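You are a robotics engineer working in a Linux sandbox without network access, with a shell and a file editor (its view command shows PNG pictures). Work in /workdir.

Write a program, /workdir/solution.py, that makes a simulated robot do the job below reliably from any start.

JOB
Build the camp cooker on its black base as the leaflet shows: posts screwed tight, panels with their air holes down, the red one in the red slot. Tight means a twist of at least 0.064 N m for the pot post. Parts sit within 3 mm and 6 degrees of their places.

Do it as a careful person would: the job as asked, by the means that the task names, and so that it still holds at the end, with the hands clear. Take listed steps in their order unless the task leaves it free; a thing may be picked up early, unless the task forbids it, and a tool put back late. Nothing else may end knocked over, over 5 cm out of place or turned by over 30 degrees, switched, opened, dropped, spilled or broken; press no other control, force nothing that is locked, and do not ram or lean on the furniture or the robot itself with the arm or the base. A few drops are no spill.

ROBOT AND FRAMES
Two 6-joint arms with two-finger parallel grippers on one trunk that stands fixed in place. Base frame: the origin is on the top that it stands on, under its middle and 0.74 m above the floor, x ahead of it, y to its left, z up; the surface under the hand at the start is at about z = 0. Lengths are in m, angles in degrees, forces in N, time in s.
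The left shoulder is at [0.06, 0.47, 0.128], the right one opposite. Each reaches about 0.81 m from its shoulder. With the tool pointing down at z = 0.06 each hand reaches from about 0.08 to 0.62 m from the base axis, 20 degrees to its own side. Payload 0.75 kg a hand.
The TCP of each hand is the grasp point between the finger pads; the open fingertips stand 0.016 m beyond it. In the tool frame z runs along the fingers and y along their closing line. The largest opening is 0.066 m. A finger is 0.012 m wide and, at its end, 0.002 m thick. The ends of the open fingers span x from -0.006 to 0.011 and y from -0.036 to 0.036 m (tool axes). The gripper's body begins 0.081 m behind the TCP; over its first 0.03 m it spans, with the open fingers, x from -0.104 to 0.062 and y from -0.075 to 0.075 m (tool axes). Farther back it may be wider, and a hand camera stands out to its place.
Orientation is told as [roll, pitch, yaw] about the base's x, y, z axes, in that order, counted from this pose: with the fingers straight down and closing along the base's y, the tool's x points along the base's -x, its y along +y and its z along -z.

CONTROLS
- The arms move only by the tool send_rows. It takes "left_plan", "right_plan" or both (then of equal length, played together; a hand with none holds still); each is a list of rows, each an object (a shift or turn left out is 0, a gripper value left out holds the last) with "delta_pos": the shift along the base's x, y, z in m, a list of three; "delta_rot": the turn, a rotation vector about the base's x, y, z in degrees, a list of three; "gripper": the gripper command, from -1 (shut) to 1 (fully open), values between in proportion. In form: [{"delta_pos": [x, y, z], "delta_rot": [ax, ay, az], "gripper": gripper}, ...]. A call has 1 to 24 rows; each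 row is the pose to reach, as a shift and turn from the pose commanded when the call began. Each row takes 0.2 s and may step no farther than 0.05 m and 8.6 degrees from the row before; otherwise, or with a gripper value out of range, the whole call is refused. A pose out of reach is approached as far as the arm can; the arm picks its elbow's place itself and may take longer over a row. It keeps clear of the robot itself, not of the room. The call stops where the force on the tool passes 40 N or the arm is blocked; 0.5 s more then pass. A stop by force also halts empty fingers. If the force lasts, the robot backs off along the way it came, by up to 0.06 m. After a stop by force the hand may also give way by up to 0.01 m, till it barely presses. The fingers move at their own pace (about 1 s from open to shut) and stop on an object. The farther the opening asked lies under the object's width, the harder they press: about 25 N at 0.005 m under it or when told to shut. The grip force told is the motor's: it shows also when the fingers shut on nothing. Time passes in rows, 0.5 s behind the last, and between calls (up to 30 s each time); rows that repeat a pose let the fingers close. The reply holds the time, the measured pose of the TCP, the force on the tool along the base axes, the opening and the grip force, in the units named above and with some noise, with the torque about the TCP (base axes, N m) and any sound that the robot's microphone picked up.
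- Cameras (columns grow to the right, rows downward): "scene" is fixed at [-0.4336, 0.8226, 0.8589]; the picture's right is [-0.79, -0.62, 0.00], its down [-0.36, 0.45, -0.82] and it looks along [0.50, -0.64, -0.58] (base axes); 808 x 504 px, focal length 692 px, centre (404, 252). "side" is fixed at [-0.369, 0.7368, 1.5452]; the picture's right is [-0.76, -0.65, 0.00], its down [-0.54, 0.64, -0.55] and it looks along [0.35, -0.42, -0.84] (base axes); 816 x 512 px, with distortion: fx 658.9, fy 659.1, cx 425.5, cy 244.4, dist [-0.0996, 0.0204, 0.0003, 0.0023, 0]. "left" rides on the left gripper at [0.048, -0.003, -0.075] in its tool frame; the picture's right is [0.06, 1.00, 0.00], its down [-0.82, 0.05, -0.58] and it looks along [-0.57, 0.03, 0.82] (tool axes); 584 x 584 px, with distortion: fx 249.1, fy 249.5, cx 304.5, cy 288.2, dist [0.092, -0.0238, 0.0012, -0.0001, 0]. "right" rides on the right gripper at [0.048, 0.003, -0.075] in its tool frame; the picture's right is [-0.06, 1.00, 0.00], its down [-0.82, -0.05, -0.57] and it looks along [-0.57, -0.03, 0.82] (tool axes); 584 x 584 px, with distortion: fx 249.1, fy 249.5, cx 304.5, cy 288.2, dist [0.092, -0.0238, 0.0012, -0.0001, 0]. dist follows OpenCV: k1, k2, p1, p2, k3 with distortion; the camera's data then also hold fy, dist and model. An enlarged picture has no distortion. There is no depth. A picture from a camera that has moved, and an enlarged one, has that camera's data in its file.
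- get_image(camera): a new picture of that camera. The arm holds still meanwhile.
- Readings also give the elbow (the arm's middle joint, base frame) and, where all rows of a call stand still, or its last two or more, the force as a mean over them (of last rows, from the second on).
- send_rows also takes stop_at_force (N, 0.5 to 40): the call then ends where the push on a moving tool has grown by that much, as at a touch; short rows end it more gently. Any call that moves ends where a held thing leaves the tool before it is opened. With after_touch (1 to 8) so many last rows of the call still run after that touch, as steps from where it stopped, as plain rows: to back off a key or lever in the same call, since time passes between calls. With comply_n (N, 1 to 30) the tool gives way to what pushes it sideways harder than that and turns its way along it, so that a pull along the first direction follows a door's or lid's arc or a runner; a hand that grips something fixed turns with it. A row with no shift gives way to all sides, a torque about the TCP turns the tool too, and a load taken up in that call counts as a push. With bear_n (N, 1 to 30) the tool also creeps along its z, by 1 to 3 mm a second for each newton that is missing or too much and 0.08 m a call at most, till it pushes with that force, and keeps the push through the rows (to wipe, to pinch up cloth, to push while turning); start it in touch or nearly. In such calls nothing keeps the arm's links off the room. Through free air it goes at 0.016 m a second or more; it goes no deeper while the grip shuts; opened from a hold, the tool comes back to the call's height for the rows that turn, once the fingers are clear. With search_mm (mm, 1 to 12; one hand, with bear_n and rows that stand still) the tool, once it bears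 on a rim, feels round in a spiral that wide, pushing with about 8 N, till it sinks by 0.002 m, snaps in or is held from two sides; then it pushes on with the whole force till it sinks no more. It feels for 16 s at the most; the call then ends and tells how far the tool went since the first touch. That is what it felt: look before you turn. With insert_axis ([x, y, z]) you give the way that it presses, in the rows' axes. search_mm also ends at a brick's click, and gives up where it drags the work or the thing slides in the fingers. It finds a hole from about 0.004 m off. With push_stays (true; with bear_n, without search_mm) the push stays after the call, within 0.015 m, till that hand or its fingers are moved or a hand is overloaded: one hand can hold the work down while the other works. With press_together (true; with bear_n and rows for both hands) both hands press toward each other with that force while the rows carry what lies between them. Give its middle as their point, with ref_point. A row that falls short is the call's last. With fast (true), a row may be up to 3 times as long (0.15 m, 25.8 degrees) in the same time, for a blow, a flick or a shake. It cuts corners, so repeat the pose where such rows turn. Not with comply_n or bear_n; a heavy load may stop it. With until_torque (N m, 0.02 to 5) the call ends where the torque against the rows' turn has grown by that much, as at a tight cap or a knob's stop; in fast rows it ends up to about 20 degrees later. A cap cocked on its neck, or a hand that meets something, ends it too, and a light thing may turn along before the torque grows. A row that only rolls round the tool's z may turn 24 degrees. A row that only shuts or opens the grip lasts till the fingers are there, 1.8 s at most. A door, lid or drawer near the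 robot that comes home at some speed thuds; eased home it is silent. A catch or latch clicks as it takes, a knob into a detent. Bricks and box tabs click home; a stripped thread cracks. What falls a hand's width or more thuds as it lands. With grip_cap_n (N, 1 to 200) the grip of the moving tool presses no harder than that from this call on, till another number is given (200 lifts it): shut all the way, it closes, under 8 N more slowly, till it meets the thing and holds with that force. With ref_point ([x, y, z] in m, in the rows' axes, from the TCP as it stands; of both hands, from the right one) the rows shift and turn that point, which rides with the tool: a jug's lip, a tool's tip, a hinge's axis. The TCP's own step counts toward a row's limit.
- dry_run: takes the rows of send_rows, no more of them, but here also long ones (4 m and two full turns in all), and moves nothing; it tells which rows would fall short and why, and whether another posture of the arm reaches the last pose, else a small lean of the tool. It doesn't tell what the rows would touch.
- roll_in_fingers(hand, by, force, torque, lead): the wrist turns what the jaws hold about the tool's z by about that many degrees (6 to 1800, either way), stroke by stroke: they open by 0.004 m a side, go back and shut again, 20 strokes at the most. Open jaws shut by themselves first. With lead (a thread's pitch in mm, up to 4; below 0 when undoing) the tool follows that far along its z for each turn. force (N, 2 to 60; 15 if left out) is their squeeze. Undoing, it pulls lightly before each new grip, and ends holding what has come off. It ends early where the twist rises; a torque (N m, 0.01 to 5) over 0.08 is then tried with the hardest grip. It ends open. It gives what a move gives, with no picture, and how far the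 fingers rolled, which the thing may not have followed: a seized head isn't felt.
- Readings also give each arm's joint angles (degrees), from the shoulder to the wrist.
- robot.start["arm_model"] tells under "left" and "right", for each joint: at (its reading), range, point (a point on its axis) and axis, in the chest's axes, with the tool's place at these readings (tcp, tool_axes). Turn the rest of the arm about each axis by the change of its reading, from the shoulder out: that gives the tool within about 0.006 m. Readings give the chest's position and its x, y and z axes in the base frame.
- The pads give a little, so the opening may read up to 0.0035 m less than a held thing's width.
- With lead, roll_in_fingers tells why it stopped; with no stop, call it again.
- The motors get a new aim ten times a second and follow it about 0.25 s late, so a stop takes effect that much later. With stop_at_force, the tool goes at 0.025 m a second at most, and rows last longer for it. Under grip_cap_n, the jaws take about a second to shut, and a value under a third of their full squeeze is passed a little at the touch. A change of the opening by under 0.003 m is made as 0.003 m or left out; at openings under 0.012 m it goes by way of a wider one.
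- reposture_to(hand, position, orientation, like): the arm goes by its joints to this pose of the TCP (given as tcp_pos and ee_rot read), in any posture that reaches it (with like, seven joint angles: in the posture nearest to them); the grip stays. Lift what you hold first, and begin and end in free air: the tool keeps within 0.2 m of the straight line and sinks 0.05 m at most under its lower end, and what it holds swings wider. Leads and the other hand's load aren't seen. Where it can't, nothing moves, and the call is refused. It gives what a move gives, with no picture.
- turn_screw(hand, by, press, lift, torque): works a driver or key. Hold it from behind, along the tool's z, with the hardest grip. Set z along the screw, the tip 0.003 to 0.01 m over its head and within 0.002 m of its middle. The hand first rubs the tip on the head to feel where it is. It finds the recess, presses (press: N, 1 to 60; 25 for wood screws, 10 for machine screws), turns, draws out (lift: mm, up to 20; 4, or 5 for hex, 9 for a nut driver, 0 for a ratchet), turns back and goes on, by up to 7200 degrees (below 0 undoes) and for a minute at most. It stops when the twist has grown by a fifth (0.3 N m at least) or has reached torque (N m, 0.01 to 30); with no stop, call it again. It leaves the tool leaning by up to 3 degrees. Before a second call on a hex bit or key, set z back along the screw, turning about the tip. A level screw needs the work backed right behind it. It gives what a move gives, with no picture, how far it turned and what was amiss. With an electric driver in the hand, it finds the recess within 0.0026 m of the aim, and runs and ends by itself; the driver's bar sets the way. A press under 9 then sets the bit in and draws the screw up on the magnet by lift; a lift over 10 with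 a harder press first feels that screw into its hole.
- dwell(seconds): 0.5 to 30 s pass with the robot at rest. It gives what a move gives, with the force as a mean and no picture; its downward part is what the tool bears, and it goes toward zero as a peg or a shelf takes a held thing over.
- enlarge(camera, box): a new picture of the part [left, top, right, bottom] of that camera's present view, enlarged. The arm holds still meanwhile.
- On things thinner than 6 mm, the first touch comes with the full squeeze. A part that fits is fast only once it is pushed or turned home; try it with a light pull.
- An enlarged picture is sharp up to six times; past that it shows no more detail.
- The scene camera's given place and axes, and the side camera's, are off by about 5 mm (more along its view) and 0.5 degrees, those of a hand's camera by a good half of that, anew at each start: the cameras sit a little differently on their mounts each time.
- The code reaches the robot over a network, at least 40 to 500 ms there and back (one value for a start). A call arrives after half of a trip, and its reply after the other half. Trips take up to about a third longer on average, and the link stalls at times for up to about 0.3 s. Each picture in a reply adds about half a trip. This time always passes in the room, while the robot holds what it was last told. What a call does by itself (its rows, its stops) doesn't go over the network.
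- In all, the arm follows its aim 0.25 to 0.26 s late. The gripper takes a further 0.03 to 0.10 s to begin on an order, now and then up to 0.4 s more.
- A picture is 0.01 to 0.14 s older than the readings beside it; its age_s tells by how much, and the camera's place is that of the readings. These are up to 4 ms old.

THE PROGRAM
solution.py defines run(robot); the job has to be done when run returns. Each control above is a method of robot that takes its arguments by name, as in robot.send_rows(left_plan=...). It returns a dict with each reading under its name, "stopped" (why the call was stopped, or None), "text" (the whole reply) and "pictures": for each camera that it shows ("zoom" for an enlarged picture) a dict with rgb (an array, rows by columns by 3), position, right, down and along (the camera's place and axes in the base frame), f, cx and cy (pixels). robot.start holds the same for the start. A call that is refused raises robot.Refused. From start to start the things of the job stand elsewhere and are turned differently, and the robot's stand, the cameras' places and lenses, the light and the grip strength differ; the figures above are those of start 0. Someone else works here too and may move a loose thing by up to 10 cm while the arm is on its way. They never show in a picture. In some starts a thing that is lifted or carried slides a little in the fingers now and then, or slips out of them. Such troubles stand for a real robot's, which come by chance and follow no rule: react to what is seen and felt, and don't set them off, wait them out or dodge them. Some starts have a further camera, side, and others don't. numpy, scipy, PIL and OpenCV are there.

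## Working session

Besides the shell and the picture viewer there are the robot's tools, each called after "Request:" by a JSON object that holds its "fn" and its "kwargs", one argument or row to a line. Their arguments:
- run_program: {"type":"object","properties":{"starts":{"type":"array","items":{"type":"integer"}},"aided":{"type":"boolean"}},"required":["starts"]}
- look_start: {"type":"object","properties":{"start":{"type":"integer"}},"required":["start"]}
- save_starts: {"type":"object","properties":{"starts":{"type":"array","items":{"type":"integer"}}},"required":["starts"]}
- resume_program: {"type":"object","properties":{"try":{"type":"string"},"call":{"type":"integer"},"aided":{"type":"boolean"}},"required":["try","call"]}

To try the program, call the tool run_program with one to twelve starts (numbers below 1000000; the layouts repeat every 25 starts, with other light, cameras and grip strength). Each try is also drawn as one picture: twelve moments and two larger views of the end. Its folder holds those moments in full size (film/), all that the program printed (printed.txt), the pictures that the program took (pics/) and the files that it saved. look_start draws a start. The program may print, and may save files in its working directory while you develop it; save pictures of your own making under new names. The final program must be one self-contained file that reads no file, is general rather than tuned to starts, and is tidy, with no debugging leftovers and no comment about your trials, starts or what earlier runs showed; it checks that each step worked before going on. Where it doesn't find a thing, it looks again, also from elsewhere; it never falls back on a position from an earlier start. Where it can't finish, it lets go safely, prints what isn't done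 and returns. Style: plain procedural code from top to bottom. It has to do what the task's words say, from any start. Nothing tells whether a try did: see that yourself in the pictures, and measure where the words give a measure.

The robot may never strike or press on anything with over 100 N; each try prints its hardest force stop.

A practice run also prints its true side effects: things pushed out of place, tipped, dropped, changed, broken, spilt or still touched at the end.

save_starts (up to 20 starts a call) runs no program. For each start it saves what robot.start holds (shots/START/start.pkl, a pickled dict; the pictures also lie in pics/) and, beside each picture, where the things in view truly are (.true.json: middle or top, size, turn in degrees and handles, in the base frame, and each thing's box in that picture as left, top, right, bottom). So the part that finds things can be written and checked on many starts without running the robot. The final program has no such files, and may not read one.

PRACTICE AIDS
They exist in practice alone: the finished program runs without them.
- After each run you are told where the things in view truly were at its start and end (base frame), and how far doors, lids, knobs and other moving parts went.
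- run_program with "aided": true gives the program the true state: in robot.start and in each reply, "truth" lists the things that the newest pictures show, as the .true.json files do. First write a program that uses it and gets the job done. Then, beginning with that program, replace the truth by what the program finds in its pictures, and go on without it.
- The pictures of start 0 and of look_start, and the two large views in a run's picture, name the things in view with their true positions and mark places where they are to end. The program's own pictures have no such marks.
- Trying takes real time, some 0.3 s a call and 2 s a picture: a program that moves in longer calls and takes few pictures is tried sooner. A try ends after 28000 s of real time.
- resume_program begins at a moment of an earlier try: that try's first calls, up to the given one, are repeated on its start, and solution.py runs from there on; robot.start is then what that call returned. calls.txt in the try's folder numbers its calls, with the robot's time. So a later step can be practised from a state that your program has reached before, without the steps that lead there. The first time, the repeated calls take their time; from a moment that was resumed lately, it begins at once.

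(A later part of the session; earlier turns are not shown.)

```bash
cd /workdir && cat src/00_head.py src/parts.py src/10_geom.py
```

```text
"""Builds the camp cooker with two soft arms, guided by the hand cameras."""
import itertools
from types import SimpleNamespace

import cv2
import numpy as np
from numpy.linalg import inv, norm
from scipy.spatial import ConvexHull
from scipy.spatial.transform import Rotation

MM = 0.001
DEG = np.pi / 180
FINGERS_DOWN = np.diag([-1.0, 1.0, -1.0])
JOINTS = [0, 1, 3, 4, 5, 6]
WIDEST = 0.066
EMPTY = 0.00025
TIP = 0.0166
PAD = np.array([0.003, 0, 0.010])
CAMERA = np.array([0.048, 0, -0.075])
BODY = np.array(list(itertools.product(np.linspace(-0.104, 0.08, 8), np.linspace(-0.075, 0.075, 6), (-0.081, -0.14))))
MAT = 0.009
TRUNK = 0.05

cell = SimpleNamespace()
dice = np.random.default_rng(0)


class Trouble(Exception):
    """A step did not work."""


class Lost(Trouble):
    """A part is not where it was: somebody has moved it, or it has slipped out of the fingers."""



def lathe(name, circles, profile, cones, handle=()):
    """A round part from its marked circles (radius, z, samples), its cross-section and its outlined cones, in mm."""
    edges = [circle(r * MM, z * MM, count) for r, z, count in circles]
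    return shape(name, edges, profile, cones, handle=handle)


def ring_shape():
    edges, tabs = [circle(0.056, 0.0038, 60), circle(0.028, 0.0038, 40)], []
    for k in range(3):
        edges.append(circle(0.0037, 0.0038, 14, spin(k * 120 * DEG)[:2, 0] * STUD_RADIUS))
        tab = [line((x, -0.01, 0.022), (x, 0.01, 0.022), 6) for x in (0.0505, 0.0531)]
        tab += [line((x, y, 0.005), (x, y, 0.021), 4) for x in (0.0505, 0.0531) for y in (-0.01, 0.01)]
        place = spin((60 + k * 120) * DEG)
        edges.append(moved(place, np.concatenate(tab)))
        tabs.append(apply(place, [(x, y, z) for x in (0.0506, 0.053) for y in (-0.0099, 0.0099) for z in (0, 0.0219)]))
    return shape("ring", edges, [(28.1, 3.7), (55.9, 3.7)], hulls=tabs)


def panel_shape(name, height):
    """A panel in its xz plane. Seen edge-on it is placed by the short edges across its corners, so these weigh much."""
    outline = np.array([(-38, 0, 0), (-38, 0, height - 5), (-33, 0, height),
                        (33, 0, height), (38, 0, height - 5), (38, 0, 0)]) * MM
    half = np.array([0, MM, 0])
    edges = [line(a + side * half, b + side * half, count)
             for a, b, count in zip(outline, outline[1:], (8, 2, 14, 2, 8)) for side in (1, -1)]
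    edges += [line(corner - 0.6 * half, corner + 0.6 * half, 8) for corner in outline]
    core = (outline - [0, 0, height * MM / 2]) * 0.997 + [0, 0, height * MM / 2]
    return shape(name, edges, hulls=[np.r_[core - 0.9 * half, core + 0.9 * half]])


POST = lathe("post", [(7.45, 0, 19), (7.45, 11, 19), (7.27, 70, 19), (1.8, 83, 13)],
             [(0, 0), (7.35, 0), (7.35, 69.5), (7.17, 69.9), (2.9, 69.9), (2.9, 80), (1.7, 82.9), (0, 82.9)],
             [((7.45, 0), (7.45, 69.5)), ((3, 70), (3, 80))])
PAN = lathe("pan", [(33.6, 2.4, 45), (33.6, 16, 45), (32.3, 16, 44), (32.3, 2.4, 44)],
            [(0, 2.3), (33.5, 2.3), (33.5, 15.9), (32.4, 15.9), (32.4, 2.3)], [((33.6, 2.4), (33.6, 16))])
STOVE = lathe("stove", [(29.2, 5.5, 41), (29.2, 25.3, 41), (23.5, 43.8, 35), (19.1, 39, 31)],
              [(0, 0), (25, 0), (29.1, 5.5), (29.1, 25.3), (28, 31), (22, 41), (22.5, 43.5), (21.9, 43.5),
               (19.4, 38.9), (0, 38.9)], [((29.2, 5.5), (29.2, 25.3))])
COVER = lathe("cover", [(18.5, 1.9, 30), (6, 1.9, 18), (5.35, 17, 17)],
              [(0, 0), (18.4, 0), (18.4, 1.8), (5.9, 1.8), (5.9, 16), (0, 16)], [((6, 1.9), (6, 16))])
RING = ring_shape()
TALL_PANEL = panel_shape("tall panel", 85)
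RED_PANEL = panel_shape("red panel", 45)
POT = lathe("pot", [(40.9, 2, 52), (41, 70, 53), (39.74, 70, 51)],
            [(0, 1.9), (40.8, 1.9), (40.9, 69.9), (39.84, 69.9), (39.84, 1.9)], [((40.9, 2), (41, 70))],
            [(-43, 0, 59), (-55.5, 0, 59), (-62.7, 0, 56.8), (-65.8, 0, 51.5), (-65.8, 0, 28.5), (-62.7, 0, 23.2),
             (-55.5, 0, 21), (-43, 0, 21)])
LID = lathe("lid", [(42.9, 10, 100), (7.6, 13.5, 18), (8.75, 29.8, 20)],
            [(0, 0), (38, 0), (38, 8), (42.8, 8), (42.8, 9.9), (7.5, 13.4), (8.65, 29.7), (0, 29.7)],
            [((7.6, 13.5), (8.75, 29.8))])
# ---------------------------------------------------------------- geometry


def turn(vector):
    """Rotation matrix of a rotation vector."""
    return cv2.Rodrigues(np.array(vector, float))[0]


def frame(rotation=None, origin=(0, 0, 0)):
    pose = np.eye(4)
    pose[:3, 3] = origin
    if rotation is not None:
        pose[:3, :3] = rotation
    return pose


def shift(x=0.0, y=0.0, z=0.0):
    return frame(origin=(x, y, z))


def spin(angle):
    """A turn about z."""
    return frame(turn([0, 0, angle]))


def twist(six):
    return frame(turn(six[3:]), six[:3])


def untwist(pose):
    return np.r_[pose[:3, 3], Rotation.from_matrix(pose[:3, :3]).as_rotvec()]


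def gap(pose, goal):
    """Shift and turn, about the world's axes, that lead from pose to goal."""
    return np.r_[goal[:3, 3] - pose[:3, 3], Rotation.from_matrix(goal[:3, :3] @ pose[:3, :3].T).as_rotvec()]


def apply(pose, points):
    return np.asarray(points) @ pose[:3, :3].T + pose[:3, 3]


def unit(vector):
    return vector / (norm(vector, axis=-1, keepdims=True) + 1e-12)


def wrap(angle, period=2 * np.pi):
    return (angle + period / 2) % period - period / 2


def bearing(vector):
    return np.arctan2(vector[1], vector[0])


def tilt_of(pose):
    return np.arccos(np.clip(pose[2, 2], -1, 1))


def spread(*values):
    """Six standard deviations from millimetres and degrees, given as (shift, turn) or all six."""
    values = np.repeat(values, 6 // len(values))
    return values * [MM, MM, MM, DEG, DEG, DEG]


def righted(pose, axis=(0, 0, 1)):
    """The pose turned the shortest way, about its origin, so that its z lies along the axis."""
    cross = np.cross(pose[:3, 2], axis)
    angle = np.arctan2(norm(cross), pose[:3, 2] @ axis)
    return frame(turn(unit(cross) * angle) @ pose[:3, :3], pose[:3, 3])


def hand_pose(point, heading, lean=0.0, bank=0.0):
    """Fingers down, the camera looking toward the heading; lean swings the fingertips that way."""
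    return frame(turn([0, 0, heading]) @ turn([0, -lean, 0]) @ turn([bank, 0, 0]) @ FINGERS_DOWN, point)


def jacobian(function, x):
    value = function(x)
    return value, np.array([(function(x + 1e-5 * e) - value) / 1e-5 for e in np.eye(len(x))]).T
```

```bash
cd /workdir && cat src/20_arm.py src/30_see.py
```

```text
# ---------------------------------------------------------------- the arms

# Unknowns of an arm: its stand (6), joint zeros (6), sag under weight (6), camera mount (6).
UNKNOWN_SPREAD = np.r_[spread(4, 4, 4, 0.8, 0.8, 1.0), np.array([1.5, 1, 1, 3, 3, 4]) * DEG,
                       np.array([0.001, 0.15, 0.25, 0.8, 0.8, 0.001]) * DEG, spread(3, 0.25)]
# How far a motor's aim has to lead its joint before the joint moves.
STICTION = np.array([0.25, 0.62, 0.3, 0.05, 0.03, 0.2]) * DEG
# How far a joint hangs behind its motor's aim for each newton metre of weight.
DROOP = np.array([0, 0.18, 0.13, 0.8, 0.8, 0]) * DEG


def reported_tool(reading, hand):
    rotation = Rotation.from_euler("xyz", reading[hand + "_ee_rot"], degrees=True).as_matrix()
    return frame(rotation @ FINGERS_DOWN, reading[hand + "_tcp_pos"])


def reported_camera(picture):
    axes = Rotation.from_matrix(np.c_[picture["right"], picture["down"], picture["along"]])
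    return frame(axes.as_matrix(), picture["position"])


def new_arm(start, hand):
    model = start["arm_model"][hand]
    chest = np.array(start["chest position"])
    tool_axes = Rotation.from_matrix(np.array(model["tool_axes"]).T).as_matrix()
    arm = SimpleNamespace(
        hand=hand, zero=np.radians(model["at"])[JOINTS], limits=np.radians(model["range"])[JOINTS],
        points=np.array(model["point"])[JOINTS] + chest, axes=unit(np.array(model["axis"])[JOINTS]),
        tool_at_zero=frame(tool_axes, model["tcp"] + chest), unknowns=np.zeros(24), sightings=[],
        doubt=UNKNOWN_SPREAD.copy(), squares=0.05 * np.eye(6), products=np.zeros((6, 2)), mount_seen=None,
        mount=inv(reported_tool(start, hand)) @ reported_camera(start["pictures"][hand]))
    arm.shoulder, arm.clockwise = arm.points[1], np.sign(arm.axes[5] @ tool_axes[:, 2])
    arm.joints, arm.lead, arm.bias = arm.zero.copy(), np.zeros(6), np.zeros(6)
    level = frame(FINGERS_DOWN, chain(arm, aim_for(arm, arm.joints))[0][:3, 3])
    arm.aim = solve_joints(arm, level, arm.joints, nominal=True)
    return arm


def chain(arm, joints):
    """Nominal tool pose, with every joint's axis and a point on it."""
    pose, axes, points = np.eye(4), [], []
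    for axis, point, angle in zip(arm.axes, arm.points, joints - arm.zero):
        axes.append(pose[:3, :3] @ axis)
        points.append(apply(pose, point))
        rotation = turn(axis * angle)
        pose = pose @ frame(rotation, point - rotation @ point)
    return pose @ arm.tool_at_zero, np.array(axes), np.array(points)


def motion_matrix(arm, joints, point=None):
    """Shift of a point riding on the tool, and the tool's turn, per turn of each joint."""
    pose, axes, points = chain(arm, joints)
    return np.r_[np.cross(axes, (pose[:3, 3] if point is None else point) - points).T, axes.T]


def weight_torques(arm, joints):
    pose, axes, points = chain(arm, joints)
    links = [(1, 8.0, (points[1] + points[2]) / 2), (2, 7.0, (points[2] + points[4]) / 2),
             (5, 9.0, apply(pose, [0, 0, -0.12]))]
    torques = np.zeros(6)
    for last, weight, centre in links:
        lever = centre - points
        torques[:last + 1] += (weight * (axes[:, 1] * lever[:, 0] - axes[:, 0] * lever[:, 1]))[:last + 1]
    return torques


def true_tool(arm, joints=None, unknowns=None, torques=None):
    """Where the tool really is at these motor angles."""
    joints = arm.joints if joints is None else joints
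    unknowns = arm.unknowns if unknowns is None else unknowns
    torques = weight_torques(arm, joints) if torques is None else torques
    stand = shift(*arm.shoulder) @ twist(unknowns[:6]) @ shift(*-arm.shoulder)
    return stand @ chain(arm, joints + unknowns[6:12] + unknowns[12:18] * torques)[0]


def true_mount(arm, unknowns=None):
    return twist((arm.unknowns if unknowns is None else unknowns)[18:]) @ arm.mount


def solve_joints(arm, goal, joints, nominal=False):
    """Motor angles that bring the tool to the goal, or None."""
    joints = np.array(joints, float)
    for _ in range(30):
        error = gap(chain(arm, joints)[0] if nominal else true_tool(arm, joints), goal)
        if np.abs(error).max() < 1e-5:
            return joints
        step = np.linalg.solve(motion_matrix(arm, joints), error)
        joints += step * min(1.0, 0.4 / np.abs(step).max())
    return None


def shoulder_room(arm, tool):
    """How far the gripper's body is from the arm's own shoulder and its pedestal."""
    offsets = apply(tool, BODY) - arm.shoulder
    return np.hypot(norm(offsets[:, :2], axis=1), np.maximum(offsets[:, 2], 0)).min()


def has_room(arm, joints, elbow):
    """Whether the joints are clear of their stops, elbow and wrist bent by so many degrees, and the arm free."""
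    low, high = arm.limits.T + np.array([[5, 45, elbow - 2, 5, 4, 6], [-5, -4, -15 - elbow / 2, -5, -4, -6]]) * DEG
    if joints is None or np.any(joints < low) or np.any(joints > high) or joints[4] < elbow * DEG:
        return False
    tool, _, points = chain(arm, joints)
    return abs(points[2, 1]) < abs(arm.shoulder[1]) + 0.115 and shoulder_room(arm, tool) > 0.055 + elbow * MM


def posture(arm, goal, elbow=19):
    """Motor angles for the goal, or None."""
    outward = bearing(goal[:3, 3] - goal[:3, 2] * 0.2 - arm.shoulder)
    guess = np.array([0, 20, 65, 0, 95, 0]) * DEG
    guess[0] = arm.zero[0] + arm.axes[0, 2] * wrap(outward - bearing(arm.points[4] - arm.shoulder))
    pose, axes, _ = chain(arm, guess)
    guess[5] = wrap(gap(pose, righted(goal, pose[:3, 2]))[3:] @ axes[5])
    joints = solve_joints(arm, goal, guess)
    if joints is not None:
        joints[5] = wrap(joints[5])
    return joints if has_room(arm, joints, elbow) else None


def take_reading(reading):
    """Notes a reply; the joints are taken from their own readings and the tool's pose together."""
    cell.reading = reading
    for arm in cell.arms:
        rough = np.radians(reading[arm.hand + "_joint angles"])[JOINTS]
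        weights = 1 / spread(0.07, 0.04)
        error = gap(chain(arm, rough)[0], reported_tool(reading, arm.hand))
        slopes = np.r_[weights[:, None] * motion_matrix(arm, rough), np.eye(6) / (0.06 * DEG)]
        arm.joints = rough + np.linalg.lstsq(slopes, np.r_[weights * error, np.zeros(6)], rcond=None)[0]
        arm.opening = reading[arm.hand + "_gripper_width"]
        arm.force = np.array(reading[arm.hand + "_contact_force"])


def aim_for(arm, joints):
    """What the motors have to be told for the joints to rest at these angles."""
    return joints - DROOP * weight_torques(arm, joints) + arm.lead + arm.bias


def send_path(arm, path, learn=1.0, **options):
    """Takes the joints along the path, leading each motor by its friction. Tells whether all rows ran."""
    aims, previous = [], arm.joints
    for joints in path:
        arm.lead = np.clip(arm.lead + STICTION * (joints - previous) / (0.04 * DEG), -STICTION, STICTION)
        aims.append(aim_for(arm, joints))
        previous = joints
    for first in range(0, len(aims), 24):
        origin, batch = chain(arm, arm.aim)[0], aims[first:first + 24]
        steps = [gap(origin, chain(arm, aim)[0]) for aim in batch]
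        rows = [{"delta_pos": s[:3].tolist(), "delta_rot": np.degrees(s[3:]).tolist()} for s in steps]
        reading = cell.robot.send_rows(**{arm.hand + "_plan": rows}, **options)
        take_reading(reading)
        arm.aim = batch[-1]
        if reading["stopped"] or "out of reach" in reading["text"]:
            resume_aim(arm, reading["stopped"] or "")
            return False
    arm.bias = arm.bias + learn * (path[-1] - arm.joints)
    return True


def resume_aim(arm, why):
    """Works out where a call that ended early has left the motors' aim."""
    if "measured" in why:
        arm.lead, arm.bias = STICTION * [0, 1, -1, 0, 0, 0], np.zeros(6)
    arm.aim = aim_for(arm, arm.joints)
    if "left the tool" in why:
        raise Lost("a part slipped out of the %s hand" % arm.hand)


def straight_path(arm, start, goal, pace):
    """Motor angles along as straight a line of the tool as the arm allows, eased at both ends."""
    poses = [chain(arm, start + (goal - start) * t)[0] for t in np.linspace(0, 1, 5)]
    length, swing = sum(norm(gap(a, b).reshape(2, 3), axis=1) for a, b in zip(poses, poses[1:]))
    count = int(1.6 * max(length / pace, swing / (7 * DEG))) + 2
    shares = 0.5 - 0.5 * np.cos(np.pi * np.arange(1, count + 1) / count)
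    curved = start + (goal - start) * shares[:, None]
    for straightness in (1, 0.6, 0.3):
        path = []
        for t, joints in zip(shares, curved):
            pose = chain(arm, joints)[0]
            pose[:3, 3] += straightness * (poses[0][:3, 3] * (1 - t) + poses[-1][:3, 3] * t - pose[:3, 3])
            path.append(solve_joints(arm, pose, joints, nominal=True))
        if all(has_room(arm, joints, 16) for joints in path):
            return path
    return list(curved)


def travel(arm, *goals, pace=0.04):
    """Moves through the poses in free air, to within some millimetres."""
    path = [arm.joints]
    for goal in goals:
        joints = posture(arm, goal)
        if joints is None:
            raise Trouble("the %s hand cannot reach %s" % (arm.hand, goal[:3, 3].round(3)))
        path += straight_path(arm, path[-1], joints, pace)
    if not send_path(arm, path[1:]):
        raise Trouble("the %s hand was stopped on its way" % arm.hand)


def settle(arm, goal, point=PAD, within=1.2 * MM, tries=3):
    """Nudges the tool onto the goal in free air; a point riding on it counts most. The wrist does the finest part."""
    weights = np.array([1, 1, 0.5, 0.06, 0.06, 0.04])
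    for _ in range(tries):
        error = gap(true_tool(arm) @ shift(*point), goal @ shift(*point))
        if not within < norm(weights * error) < 0.015:
            break
        motion = motion_matrix(arm, arm.joints, apply(chain(arm, arm.joints)[0], point))
        step = np.linalg.solve(motion, error)
        free = np.abs(step) > np.array([0.08, 0.12, 0.12, 0, 0, 0]) * DEG
        step[~free] = 0
        step[free] = np.linalg.lstsq(weights[:, None] * motion[:, free], weights * error, rcond=None)[0]
        send_path(arm, [arm.joints + step * share for share in (0.6, 1)], np.array([1, 1, 1, 0.6, 0.5, 0.8]) * free)


def creep(arm, goal, learn=1.0, pace=0.005, **options):
    """A slow, straight move near things. Tells whether it ran to its end."""
    joints = solve_joints(arm, goal, arm.joints)
    if not has_room(arm, joints, 14):
        raise Trouble("the %s hand cannot reach %s" % (arm.hand, goal[:3, 3].round(3)))
    return send_path(arm, straight_path(arm, arm.joints, joints, pace), learn, **options)


def set_opening(arm, width, **options):
    """Opens or shuts the fingers and waits for them."""
    row = {"gripper": float(np.clip(2 * width / WIDEST - 1, -1, 1))}
    take_reading(cell.robot.send_rows(**{arm.hand + "_plan": [row, row, row]}, **options))


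# ---------------------------------------------------------------- shapes
# An edge sample is a row: point (3), direction (3), and which side is brighter (+1, -1, or 0 for either).


def line(start, end, count, bright=0):
    start, end = np.array(start, float), np.array(end, float)
    points = start + (end - start) * ((np.arange(count) + 0.5) / count)[:, None]
    return np.c_[points, np.tile(unit(end - start), (count, 1)), np.full(count, bright)]


def circle(radius, z, count, centre=(0, 0), bright=0):
    a = 2 * np.pi * (np.arange(count) + 0.5) / count
    return np.c_[centre[0] + radius * np.cos(a), centre[1] + radius * np.sin(a), np.full(count, z),
                 -np.sin(a), np.cos(a), np.zeros(count), np.full(count, bright)]


def moved(pose, edges):
    return np.c_[apply(pose, edges[:, :3]), edges[:, 3:6] @ pose[:3, :3].T, edges[:, 6]]


def flanks(low, high, eye, count):
    """The two outline lines of a cone, given by (radius, z) at its ends, as seen from the eye."""
    radius_at_eye = low[0] + (high[0] - low[0]) * (eye[2] - low[1]) / (high[1] - low[1])
    cosine = radius_at_eye / (np.hypot(eye[0], eye[1]) + 1e-9)
    if abs(cosine) >= 0.97:
        return np.zeros((0, 7))
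    angles = bearing(eye) + np.array([1, -1]) * np.arccos(cosine)
    return np.concatenate([line(*[(r * np.cos(a), r * np.sin(a), z) for r, z in (low, high)], count) for a in angles])


def behind_hull(planes, points, eye):
    """Which points a convex solid hides from the eye."""
    height, rate = points @ planes[:, :3].T + planes[:, 3], (eye - points) @ planes[:, :3].T
    crossing = -height / np.where(np.abs(rate) < 1e-12, 1e-12, rate)
    enters = np.where(rate < 0, crossing, 0).max(1)
    leaves = np.where(rate >= 0, crossing, 1).min(1)
    return np.maximum(enters, 0.004) < leaves


def behind_lathe(profile, points, eye):
    """Which points a surface of revolution, given as (radius, z) corners, hides from the eye."""
    ray = eye - points
    hidden = np.zeros(len(points), bool)
    for (r0, z0), (r1, z1) in zip(profile[:-1], profile[1:]):
        if abs(z1 - z0) < 1e-9:
            t = (z0 - points[:, 2]) / (ray[:, 2] + 1e-12)
            radius = norm(points[:, :2] + t[:, None] * ray[:, :2], axis=1)
            hidden |= (t > 0.004) & (t < 1) & (radius > min(r0, r1)) & (radius < max(r0, r1))
            continue
        slope = (r1 - r0) / (z1 - z0)
        radius, growth = r0 + slope * (points[:, 2] - z0), slope * ray[:, 2]
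        a = (ray[:, :2] ** 2).sum(1) - growth ** 2 + 1e-15
        b = (points[:, :2] * ray[:, :2]).sum(1) - radius * growth
        square = b * b - a * ((points[:, :2] ** 2).sum(1) - radius ** 2)
        for side in (1, -1):
            t = (-b + side * np.sqrt(np.abs(square))) / a
            z = points[:, 2] + t * ray[:, 2]
            hidden |= (square > 1e-13) & (t > 0.004) & (t < 1) & (z > min(z0, z1)) & (z < max(z0, z1))
    return hidden


def shape(name, edges, profile=(), cones=(), hulls=(), handle=()):
    """A thing's marked edges, the cones and handle whose outlines show, and the solids that hide what lies behind."""
    edges, handle = np.concatenate(edges), np.reshape(handle, (-1, 3)) * MM
    return SimpleNamespace(name=name, edges=edges, handle=handle, points=np.r_[edges[:, :3], handle],
                           profile=np.array(profile) * MM, cones=np.array(cones) * MM,
                           hulls=[np.unique(ConvexHull(hull).equations.round(7), axis=0) for hull in hulls])


def hidden_by(thing, pose, points, eye):
    points, eye = apply(inv(pose), points), apply(inv(pose), eye)
    hidden = behind_lathe(thing.profile, points, eye)
    for planes in thing.hulls:
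        hidden |= behind_hull(planes, points, eye)
    return hidden


def own_edges(thing, eye):
    """The edge samples of a thing that show from an eye given in the thing's frame."""
    outline = [flanks(low, high, eye, max(3, int((high[1] - low[1]) / 0.003))) for low, high in thing.cones]
    for a, b in zip(thing.handle, thing.handle[1:]):
        aside = HANDLE_RADIUS * unit(np.cross(b - a, eye - a))
        outline += [line(a + aside, b + aside, 4), line(a - aside, b - aside, 4)]
    edges = np.concatenate([thing.edges] + outline)
    return edges[~hidden_by(thing, np.eye(4), edges[:, :3], eye)]


def finger_shape(side):
    """One finger, its pad at y = 0."""
    def at(*corners):
        return np.array(corners) * [MM, side * MM, MM]
    edges = [line(*at((7.5, 0.22, 16.63), (-1.0, 0.18, 16.59)), 10, -side),
             line(*at((8.29, 3.12, 16), (17.0, 21.3, -26.7)), 15, side),
             line(*at((-1.54, 0.18, 16.59), (-25.16, 6.82, -47.8)), 18, -side)]
    wedge = at((10.5, 0.6, 17.2), (-2.2, 0.6, 17.2), (10.5, 4, 17.2), (-2.2, 4, 17.2),
               (26, 5.5, -45), (-29, 6, -55), (22, 30, -42), (-29, 30, -55))
    root = at((29, 5.5, -45), (29, 38, -45), (36, 6, -56), (36, 38, -56), (-29, 6, -50), (-29, 38, -50),
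              (25, 6, -80), (25, 60, -80), (-29, 6, -80), (-29, 60, -80))
    return shape("finger", edges, hulls=[wedge, root])


def base_shape():
    """The base, its red slot toward -x: the bright tops of the slots, the pan's seat and the studs."""
    edges = [circle(0.03400, 0.0149, 48, bright=-1), circle(0.03685, 0.0149, 48, bright=1)]
    for k in range(6):
        slot = [line((x, -0.037, 0.022), (x, 0.037, 0.022), 14, bright)
                for x, bright in ((0.07234, -1), (0.07463, 1), (0.08139, -1), (0.08362, 1))]
        if k != 3:
            slot += [line((0.074, side * y, 0.022), (0.083, side * y, 0.022), 3, side * bright)
                     for y, bright in ((0.04057, 1), (0.04186, -1)) for side in (1, -1)]
        edges.append(moved(spin(k * 60 * DEG), np.concatenate(slot)))
    edges += [circle(0.002, 0.019, 8, spin(k * 120 * DEG)[:2, 0] * STUD_RADIUS, 1) for k in range(3)]
    return shape("base", edges)


HANDLE_RADIUS = 0.0028
STUD_RADIUS = 0.047
SLOT_RADIUS = 0.078
PLATE = 0.010
FINGERS = {side: finger_shape(side) for side in (1, -1)}
BASE = base_shape()

#PARTS

# ---------------------------------------------------------------- seeing


def pixels(view, points):
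    """Picture coordinates of points given in the camera's frame."""
    depth = np.maximum(points[..., 2], 1e-3)
    x, y = points[..., 0] / depth, points[..., 1] / depth
    if view.dist is not None:
        k1, k2, p1, p2, k3 = view.dist
        r = np.minimum(x * x + y * y, 3.0)
        grow = 1 + r * (k1 + r * (k2 + r * k3))
        x, y = x * grow + 2 * p1 * x * y + p2 * (r + 2 * x * x), y * grow + p1 * (r + 2 * y * y) + 2 * p2 * x * y
    return np.stack([view.fx * x + view.cx, view.fy * y + view.cy], -1)


def in_picture(view, spots, margin=4):
    return np.all((spots > margin) & (spots < np.array(view.image.shape[1::-1]) - 1 - margin), axis=-1)


def sample(image, spots, border=cv2.BORDER_CONSTANT):
    spots = np.clip(spots, -9999, 9999).astype(np.float32)
    return cv2.remap(image, spots[..., 0], spots[..., 1], cv2.INTER_LINEAR, borderMode=border)


def redness(view, points):
    colour = np.median(sample(view.image, pixels(view, apply(inv(view.camera), points))[None])[0], 0)
    return (colour[0] - colour[1]) / (colour[0] + 20)


def tool_in_picture(arm, picture):
    """The tool's reading at the time of a picture; the offsets of the camera's given place are learnt on the way."""
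    tool = reported_camera(picture) @ inv(arm.mount)
    slopes = np.c_[np.eye(3), tool[:3, :3]]
    arm.squares += slopes.T @ slopes
    arm.products += slopes.T @ gap(tool, reported_tool(cell.reading, arm.hand)).reshape(2, 3).T
    move, swing = (slopes @ np.linalg.solve(arm.squares, arm.products)).T
    return frame(turn(swing) @ tool[:3, :3], tool[:3, 3] + move)


def make_view(arm, picture):
    exact = solve_joints(arm, tool_in_picture(arm, picture), arm.joints, nominal=True)
    arm.joints = arm.joints if exact is None else exact
    view = SimpleNamespace(
        arm=arm, joints=arm.joints.copy(), opening=arm.opening, slopes={},
        image=cv2.GaussianBlur(picture["rgb"].astype(np.float32), (0, 0), 0.7), dist=picture.get("dist"),
        fx=picture["f"], fy=picture.get("fy", picture["f"]), cx=picture["cx"] - 0.5, cy=picture["cy"] - 0.5)
    place_view(view)
    return view


def place_view(view):
    view.tool = true_tool(view.arm, view.joints)
    view.camera = view.tool @ true_mount(view.arm)


def look(arm, points=None, margin=12):
    """A picture from the hand's camera, enlarged round the points if they are given."""
    if points is not None:
        points = apply(inv(true_tool(arm) @ true_mount(arm)), points)
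        spots = pixels(arm.lens, points)
        size = arm.lens.image.shape[0]
        low, high = np.clip(spots.min(0) - margin, 0, size), np.clip(spots.max(0) + margin, 0, size)
        half = max((high - low).max() / 2, size / 11, arm.lens.fx * 0.048 / norm(points.mean(0)))
        if half < 0.45 * size:
            centre = np.clip((low + high) / 2, half, size - half)
            box = np.r_[centre - half, centre + half].tolist()
            return make_view(arm, cell.robot.enlarge(camera=arm.hand, box=box)["pictures"]["zoom"])
    return make_view(arm, cell.robot.get_image(camera=arm.hand)["pictures"][arm.hand])


def in_the_way(view, points, thing, pose):
    """Which world points on a thing at this pose are hidden by the fingers or by the other parts."""
    others = [(FINGERS[side], view.tool @ shift(y=side * view.opening / 2)) for side in (1, -1)]
    for part in cell.parts:
        place = pose_of(part)
        if place is not None and (part.thing is not thing or norm(place[:3, 3] - pose[:3, 3]) > 0.025):
            others.append((part.thing, place))
    hidden = np.zeros(len(points), bool)
    for other, place in others:
        hidden |= hidden_by(other, place, points, view.camera[:3, 3])
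    return hidden


def pose_of(part):
    """A part's pose in the world, whether it lies loose, is held or sits on the base; None if it is not known."""
    if part.pose is None or part.carrier is None:
        return part.pose
    return (cell.base if part.carrier == "base" else true_tool(getattr(cell, part.carrier))) @ part.pose


def floor_under(point):
    return MAT + PLATE * (norm((point - cell.base[:3, 3])[:2]) < 0.095)


def showing(view, thing, pose):
    """The edge samples of a thing at this pose that the view should show."""
    edges = own_edges(thing, apply(inv(pose), view.camera[:3, 3]))
    points = apply(pose, edges[:, :3])
    seen = in_picture(view, pixels(view, apply(inv(view.camera), points)))
    if thing.name != "finger":
        seen &= ~in_the_way(view, points, thing, pose)
    if thing.name.endswith("panel") and tilt_of(pose) < 30 * DEG:
        seen &= points[:, 2] > floor_under(pose[:3, 3]) + 0.013
    return edges[seen]


def handle_blues(views, pose):
    """How blue the views are where the handle of the pot at this pose should show clear of the pot."""
    loop, blues = POT.handle[1:-1], []
    points = apply(pose, np.linspace(loop[:-1], loop[1:], 4).reshape(-1, 3))
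    for view in views:
        eye, spots = view.camera[:3, 3], pixels(view, apply(inv(view.camera), points))
        covered = in_the_way(view, points, POT, pose) | hidden_by(POT, pose, 3 * points - 2 * eye, eye)
        red, _, blue = sample(view.image, spots[None])[0].T
        blues.append(((blue - red) / (blue + red + 20))[in_picture(view, spots) & ~covered])
    return np.concatenate(blues)


def edge_spots(view, poses, edges):
    """Places and normals in the picture of edge samples, for one pose or a stack of poses."""
    to_camera = inv(view.camera) @ poses
    axes = np.swapaxes(to_camera[..., :3, :3], -1, -2)
    points = edges[:, :3] @ axes + to_camera[..., None, :3, 3]
    spots = pixels(view, points)
    along = unit(pixels(view, points + 1e-4 * edges[:, 3:6] @ axes) - spots)
    return spots, np.stack([along[..., 1], -along[..., 0]], -1)


def nearest_edges(view, spots, normals, bright, reach):
    """How far along each normal the picture has an edge; NaN where it has none."""
    steps = np.arange(-reach - 1, reach + 1.01, 0.5)
    across = spots[:, None] + steps[:, None] * normals[:, None]
    along = (normals[:, ::-1] * [-1.5, 1.5])[:, None]
    profile = sum(sample(view.image, across + k * along, cv2.BORDER_REPLICATE) for k in (-1, 0, 1)) / 3
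    change, steps = profile[:, 2:] - profile[:, :-2], steps[1:-1]
    strength = np.sqrt((change ** 2).mean(2)) * (bright[:, None] * change.mean(2) >= 0)
    before, here, after = strength[:, :-2], strength[:, 1:-1], strength[:, 2:]
    peaks = (here >= after) & (here > before) & (here > 2.5)
    merit = peaks * np.sqrt(here) * np.exp(-1.4 * (steps[1:-1] / reach) ** 2)
    best = np.arange(len(spots)), merit.argmax(1)
    refined = 0.25 * (before[best] - after[best]) / np.minimum(before[best] - 2 * here[best] + after[best], -1e-6)
    return np.where(merit[best] > 0, steps[1:-1][best[1]] + refined, np.nan)


def fit_pose(views, thing, pose, doubt, reaches=(8, 5, 3, 2), prior=None, pivot=np.eye(4)):
    """Draws a thing's edges onto those in the views. doubt is the spread round the prior, in the pivot's axes."""
    anchor, back = (pose if prior is None else prior) @ pivot, inv(pivot)
    x, information = untwist(inv(anchor) @ pose @ pivot), np.diag(doubt ** -2.0)
    misses, expected = np.zeros(0), 0
    for reach in reaches:
        pose, matches, expected = anchor @ twist(x) @ back, [], 0
        for view in views:
            edges = showing(view, thing, pose)
            expected += len(edges)
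            if len(edges):
                spots, normals = edge_spots(view, pose, edges)
                offsets = nearest_edges(view, spots, normals, edges[:, 6], reach)
                found = np.isfinite(offsets)
                matches.append((view, edges[found, :3], (spots + offsets[:, None] * normals)[found], normals[found]))
        if sum(len(match[1]) for match in matches) < 6:
            return SimpleNamespace(pose=pose, share=0.0, count=0, covariance=np.diag(doubt ** 2))

        def errors(y):
            trial = anchor @ twist(y) @ back
            return np.concatenate([((pixels(view, apply(inv(view.camera) @ trial, points)) - goals) * normals).sum(1)
                                   for view, points, goals, normals in matches])
        misses, slopes = jacobian(errors, x)
        step = np.zeros(6)
        for scale in np.geomspace(reach, max(0.5, reach / 6), 6):
            weights = 1 / (1 + ((misses + slopes @ step) / scale) ** 2) ** 2
            information = slopes.T @ (slopes * weights[:, None]) + np.diag(doubt ** -2.0)
            step = -np.linalg.solve(information, slopes.T @ (weights * misses) + x / doubt ** 2)
        x, misses = x + step, misses + slopes @ step
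    pose, count = anchor @ twist(x) @ back, int((np.abs(misses) < 0.6 * reaches[-1]).sum())
    return SimpleNamespace(pose=pose, share=count / expected, count=count, covariance=inv(information))


def slope_map(view, blur):
    """Per pixel, the colour slope of the channel that changes most, levelled off toward length one."""
    if blur not in view.slopes:
        image = cv2.GaussianBlur(view.image, (0, 0), blur)
        dx, dy = cv2.Sobel(image, cv2.CV_32F, 1, 0) * blur / 8, cv2.Sobel(image, cv2.CV_32F, 0, 1) * blur / 8
        channel = (dx * dx + dy * dy).argmax(2)[..., None]
        slope = np.dstack([np.take_along_axis(d, channel, 2) for d in (dx, dy)])
        view.slopes[blur] = slope / (norm(slope, axis=2, keepdims=True) + 5)
    return view.slopes[blur]


def agreement(view, poses, edges, blur):
    """For each of a stack of poses, how well the picture's slopes cross the edges (0 to 1)."""
    spots, normals = edge_spots(view, poses, edges)
    slopes = sample(slope_map(view, blur), spots)
    crossing = (slopes * normals).sum(-1)
    either = np.abs(crossing) - np.abs((slopes * normals[..., ::-1] * [1, -1]).sum(-1))
    return np.where(edges[:, 6] == 0, either, crossing * edges[:, 6]).mean(-1)


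def search_pose(views, thing, pose, span, blur=1.5, tries=2000, pivot=np.eye(4)):
    """The pose within the span, in the pivot's axes, whose edges agree best with the views."""
    shown = [(view, showing(view, thing, pose)) for view in views]
    shown = [(view, moved(inv(pivot), edges[::len(edges) // 130 + 1])) for view, edges in shown if len(edges)]
    trials = np.r_[np.zeros((1, 6)), dice.uniform(-1, 1, (tries, 6)) * span]
    for scatter in (0.2, 0.12, 0.07, 0.04, 0.02, 0.0):
        poses = np.tile(np.eye(4), (len(trials), 1, 1))
        poses[:, :3, :3], poses[:, :3, 3] = Rotation.from_rotvec(trials[:, 3:]).as_matrix(), trials[:, :3]
        merit = sum((len(edges) * agreement(view, pose @ pivot @ poses, edges, blur) for view, edges in shown),
                    np.zeros(len(trials)))
        best = trials[np.argsort(-merit, kind="stable")[:15]]
        trials = np.r_[best, np.repeat(best, 30, 0) + dice.normal(size=(450, 6)) * span * scatter]
    return pose @ pivot @ twist(best[0]) @ inv(pivot)
```

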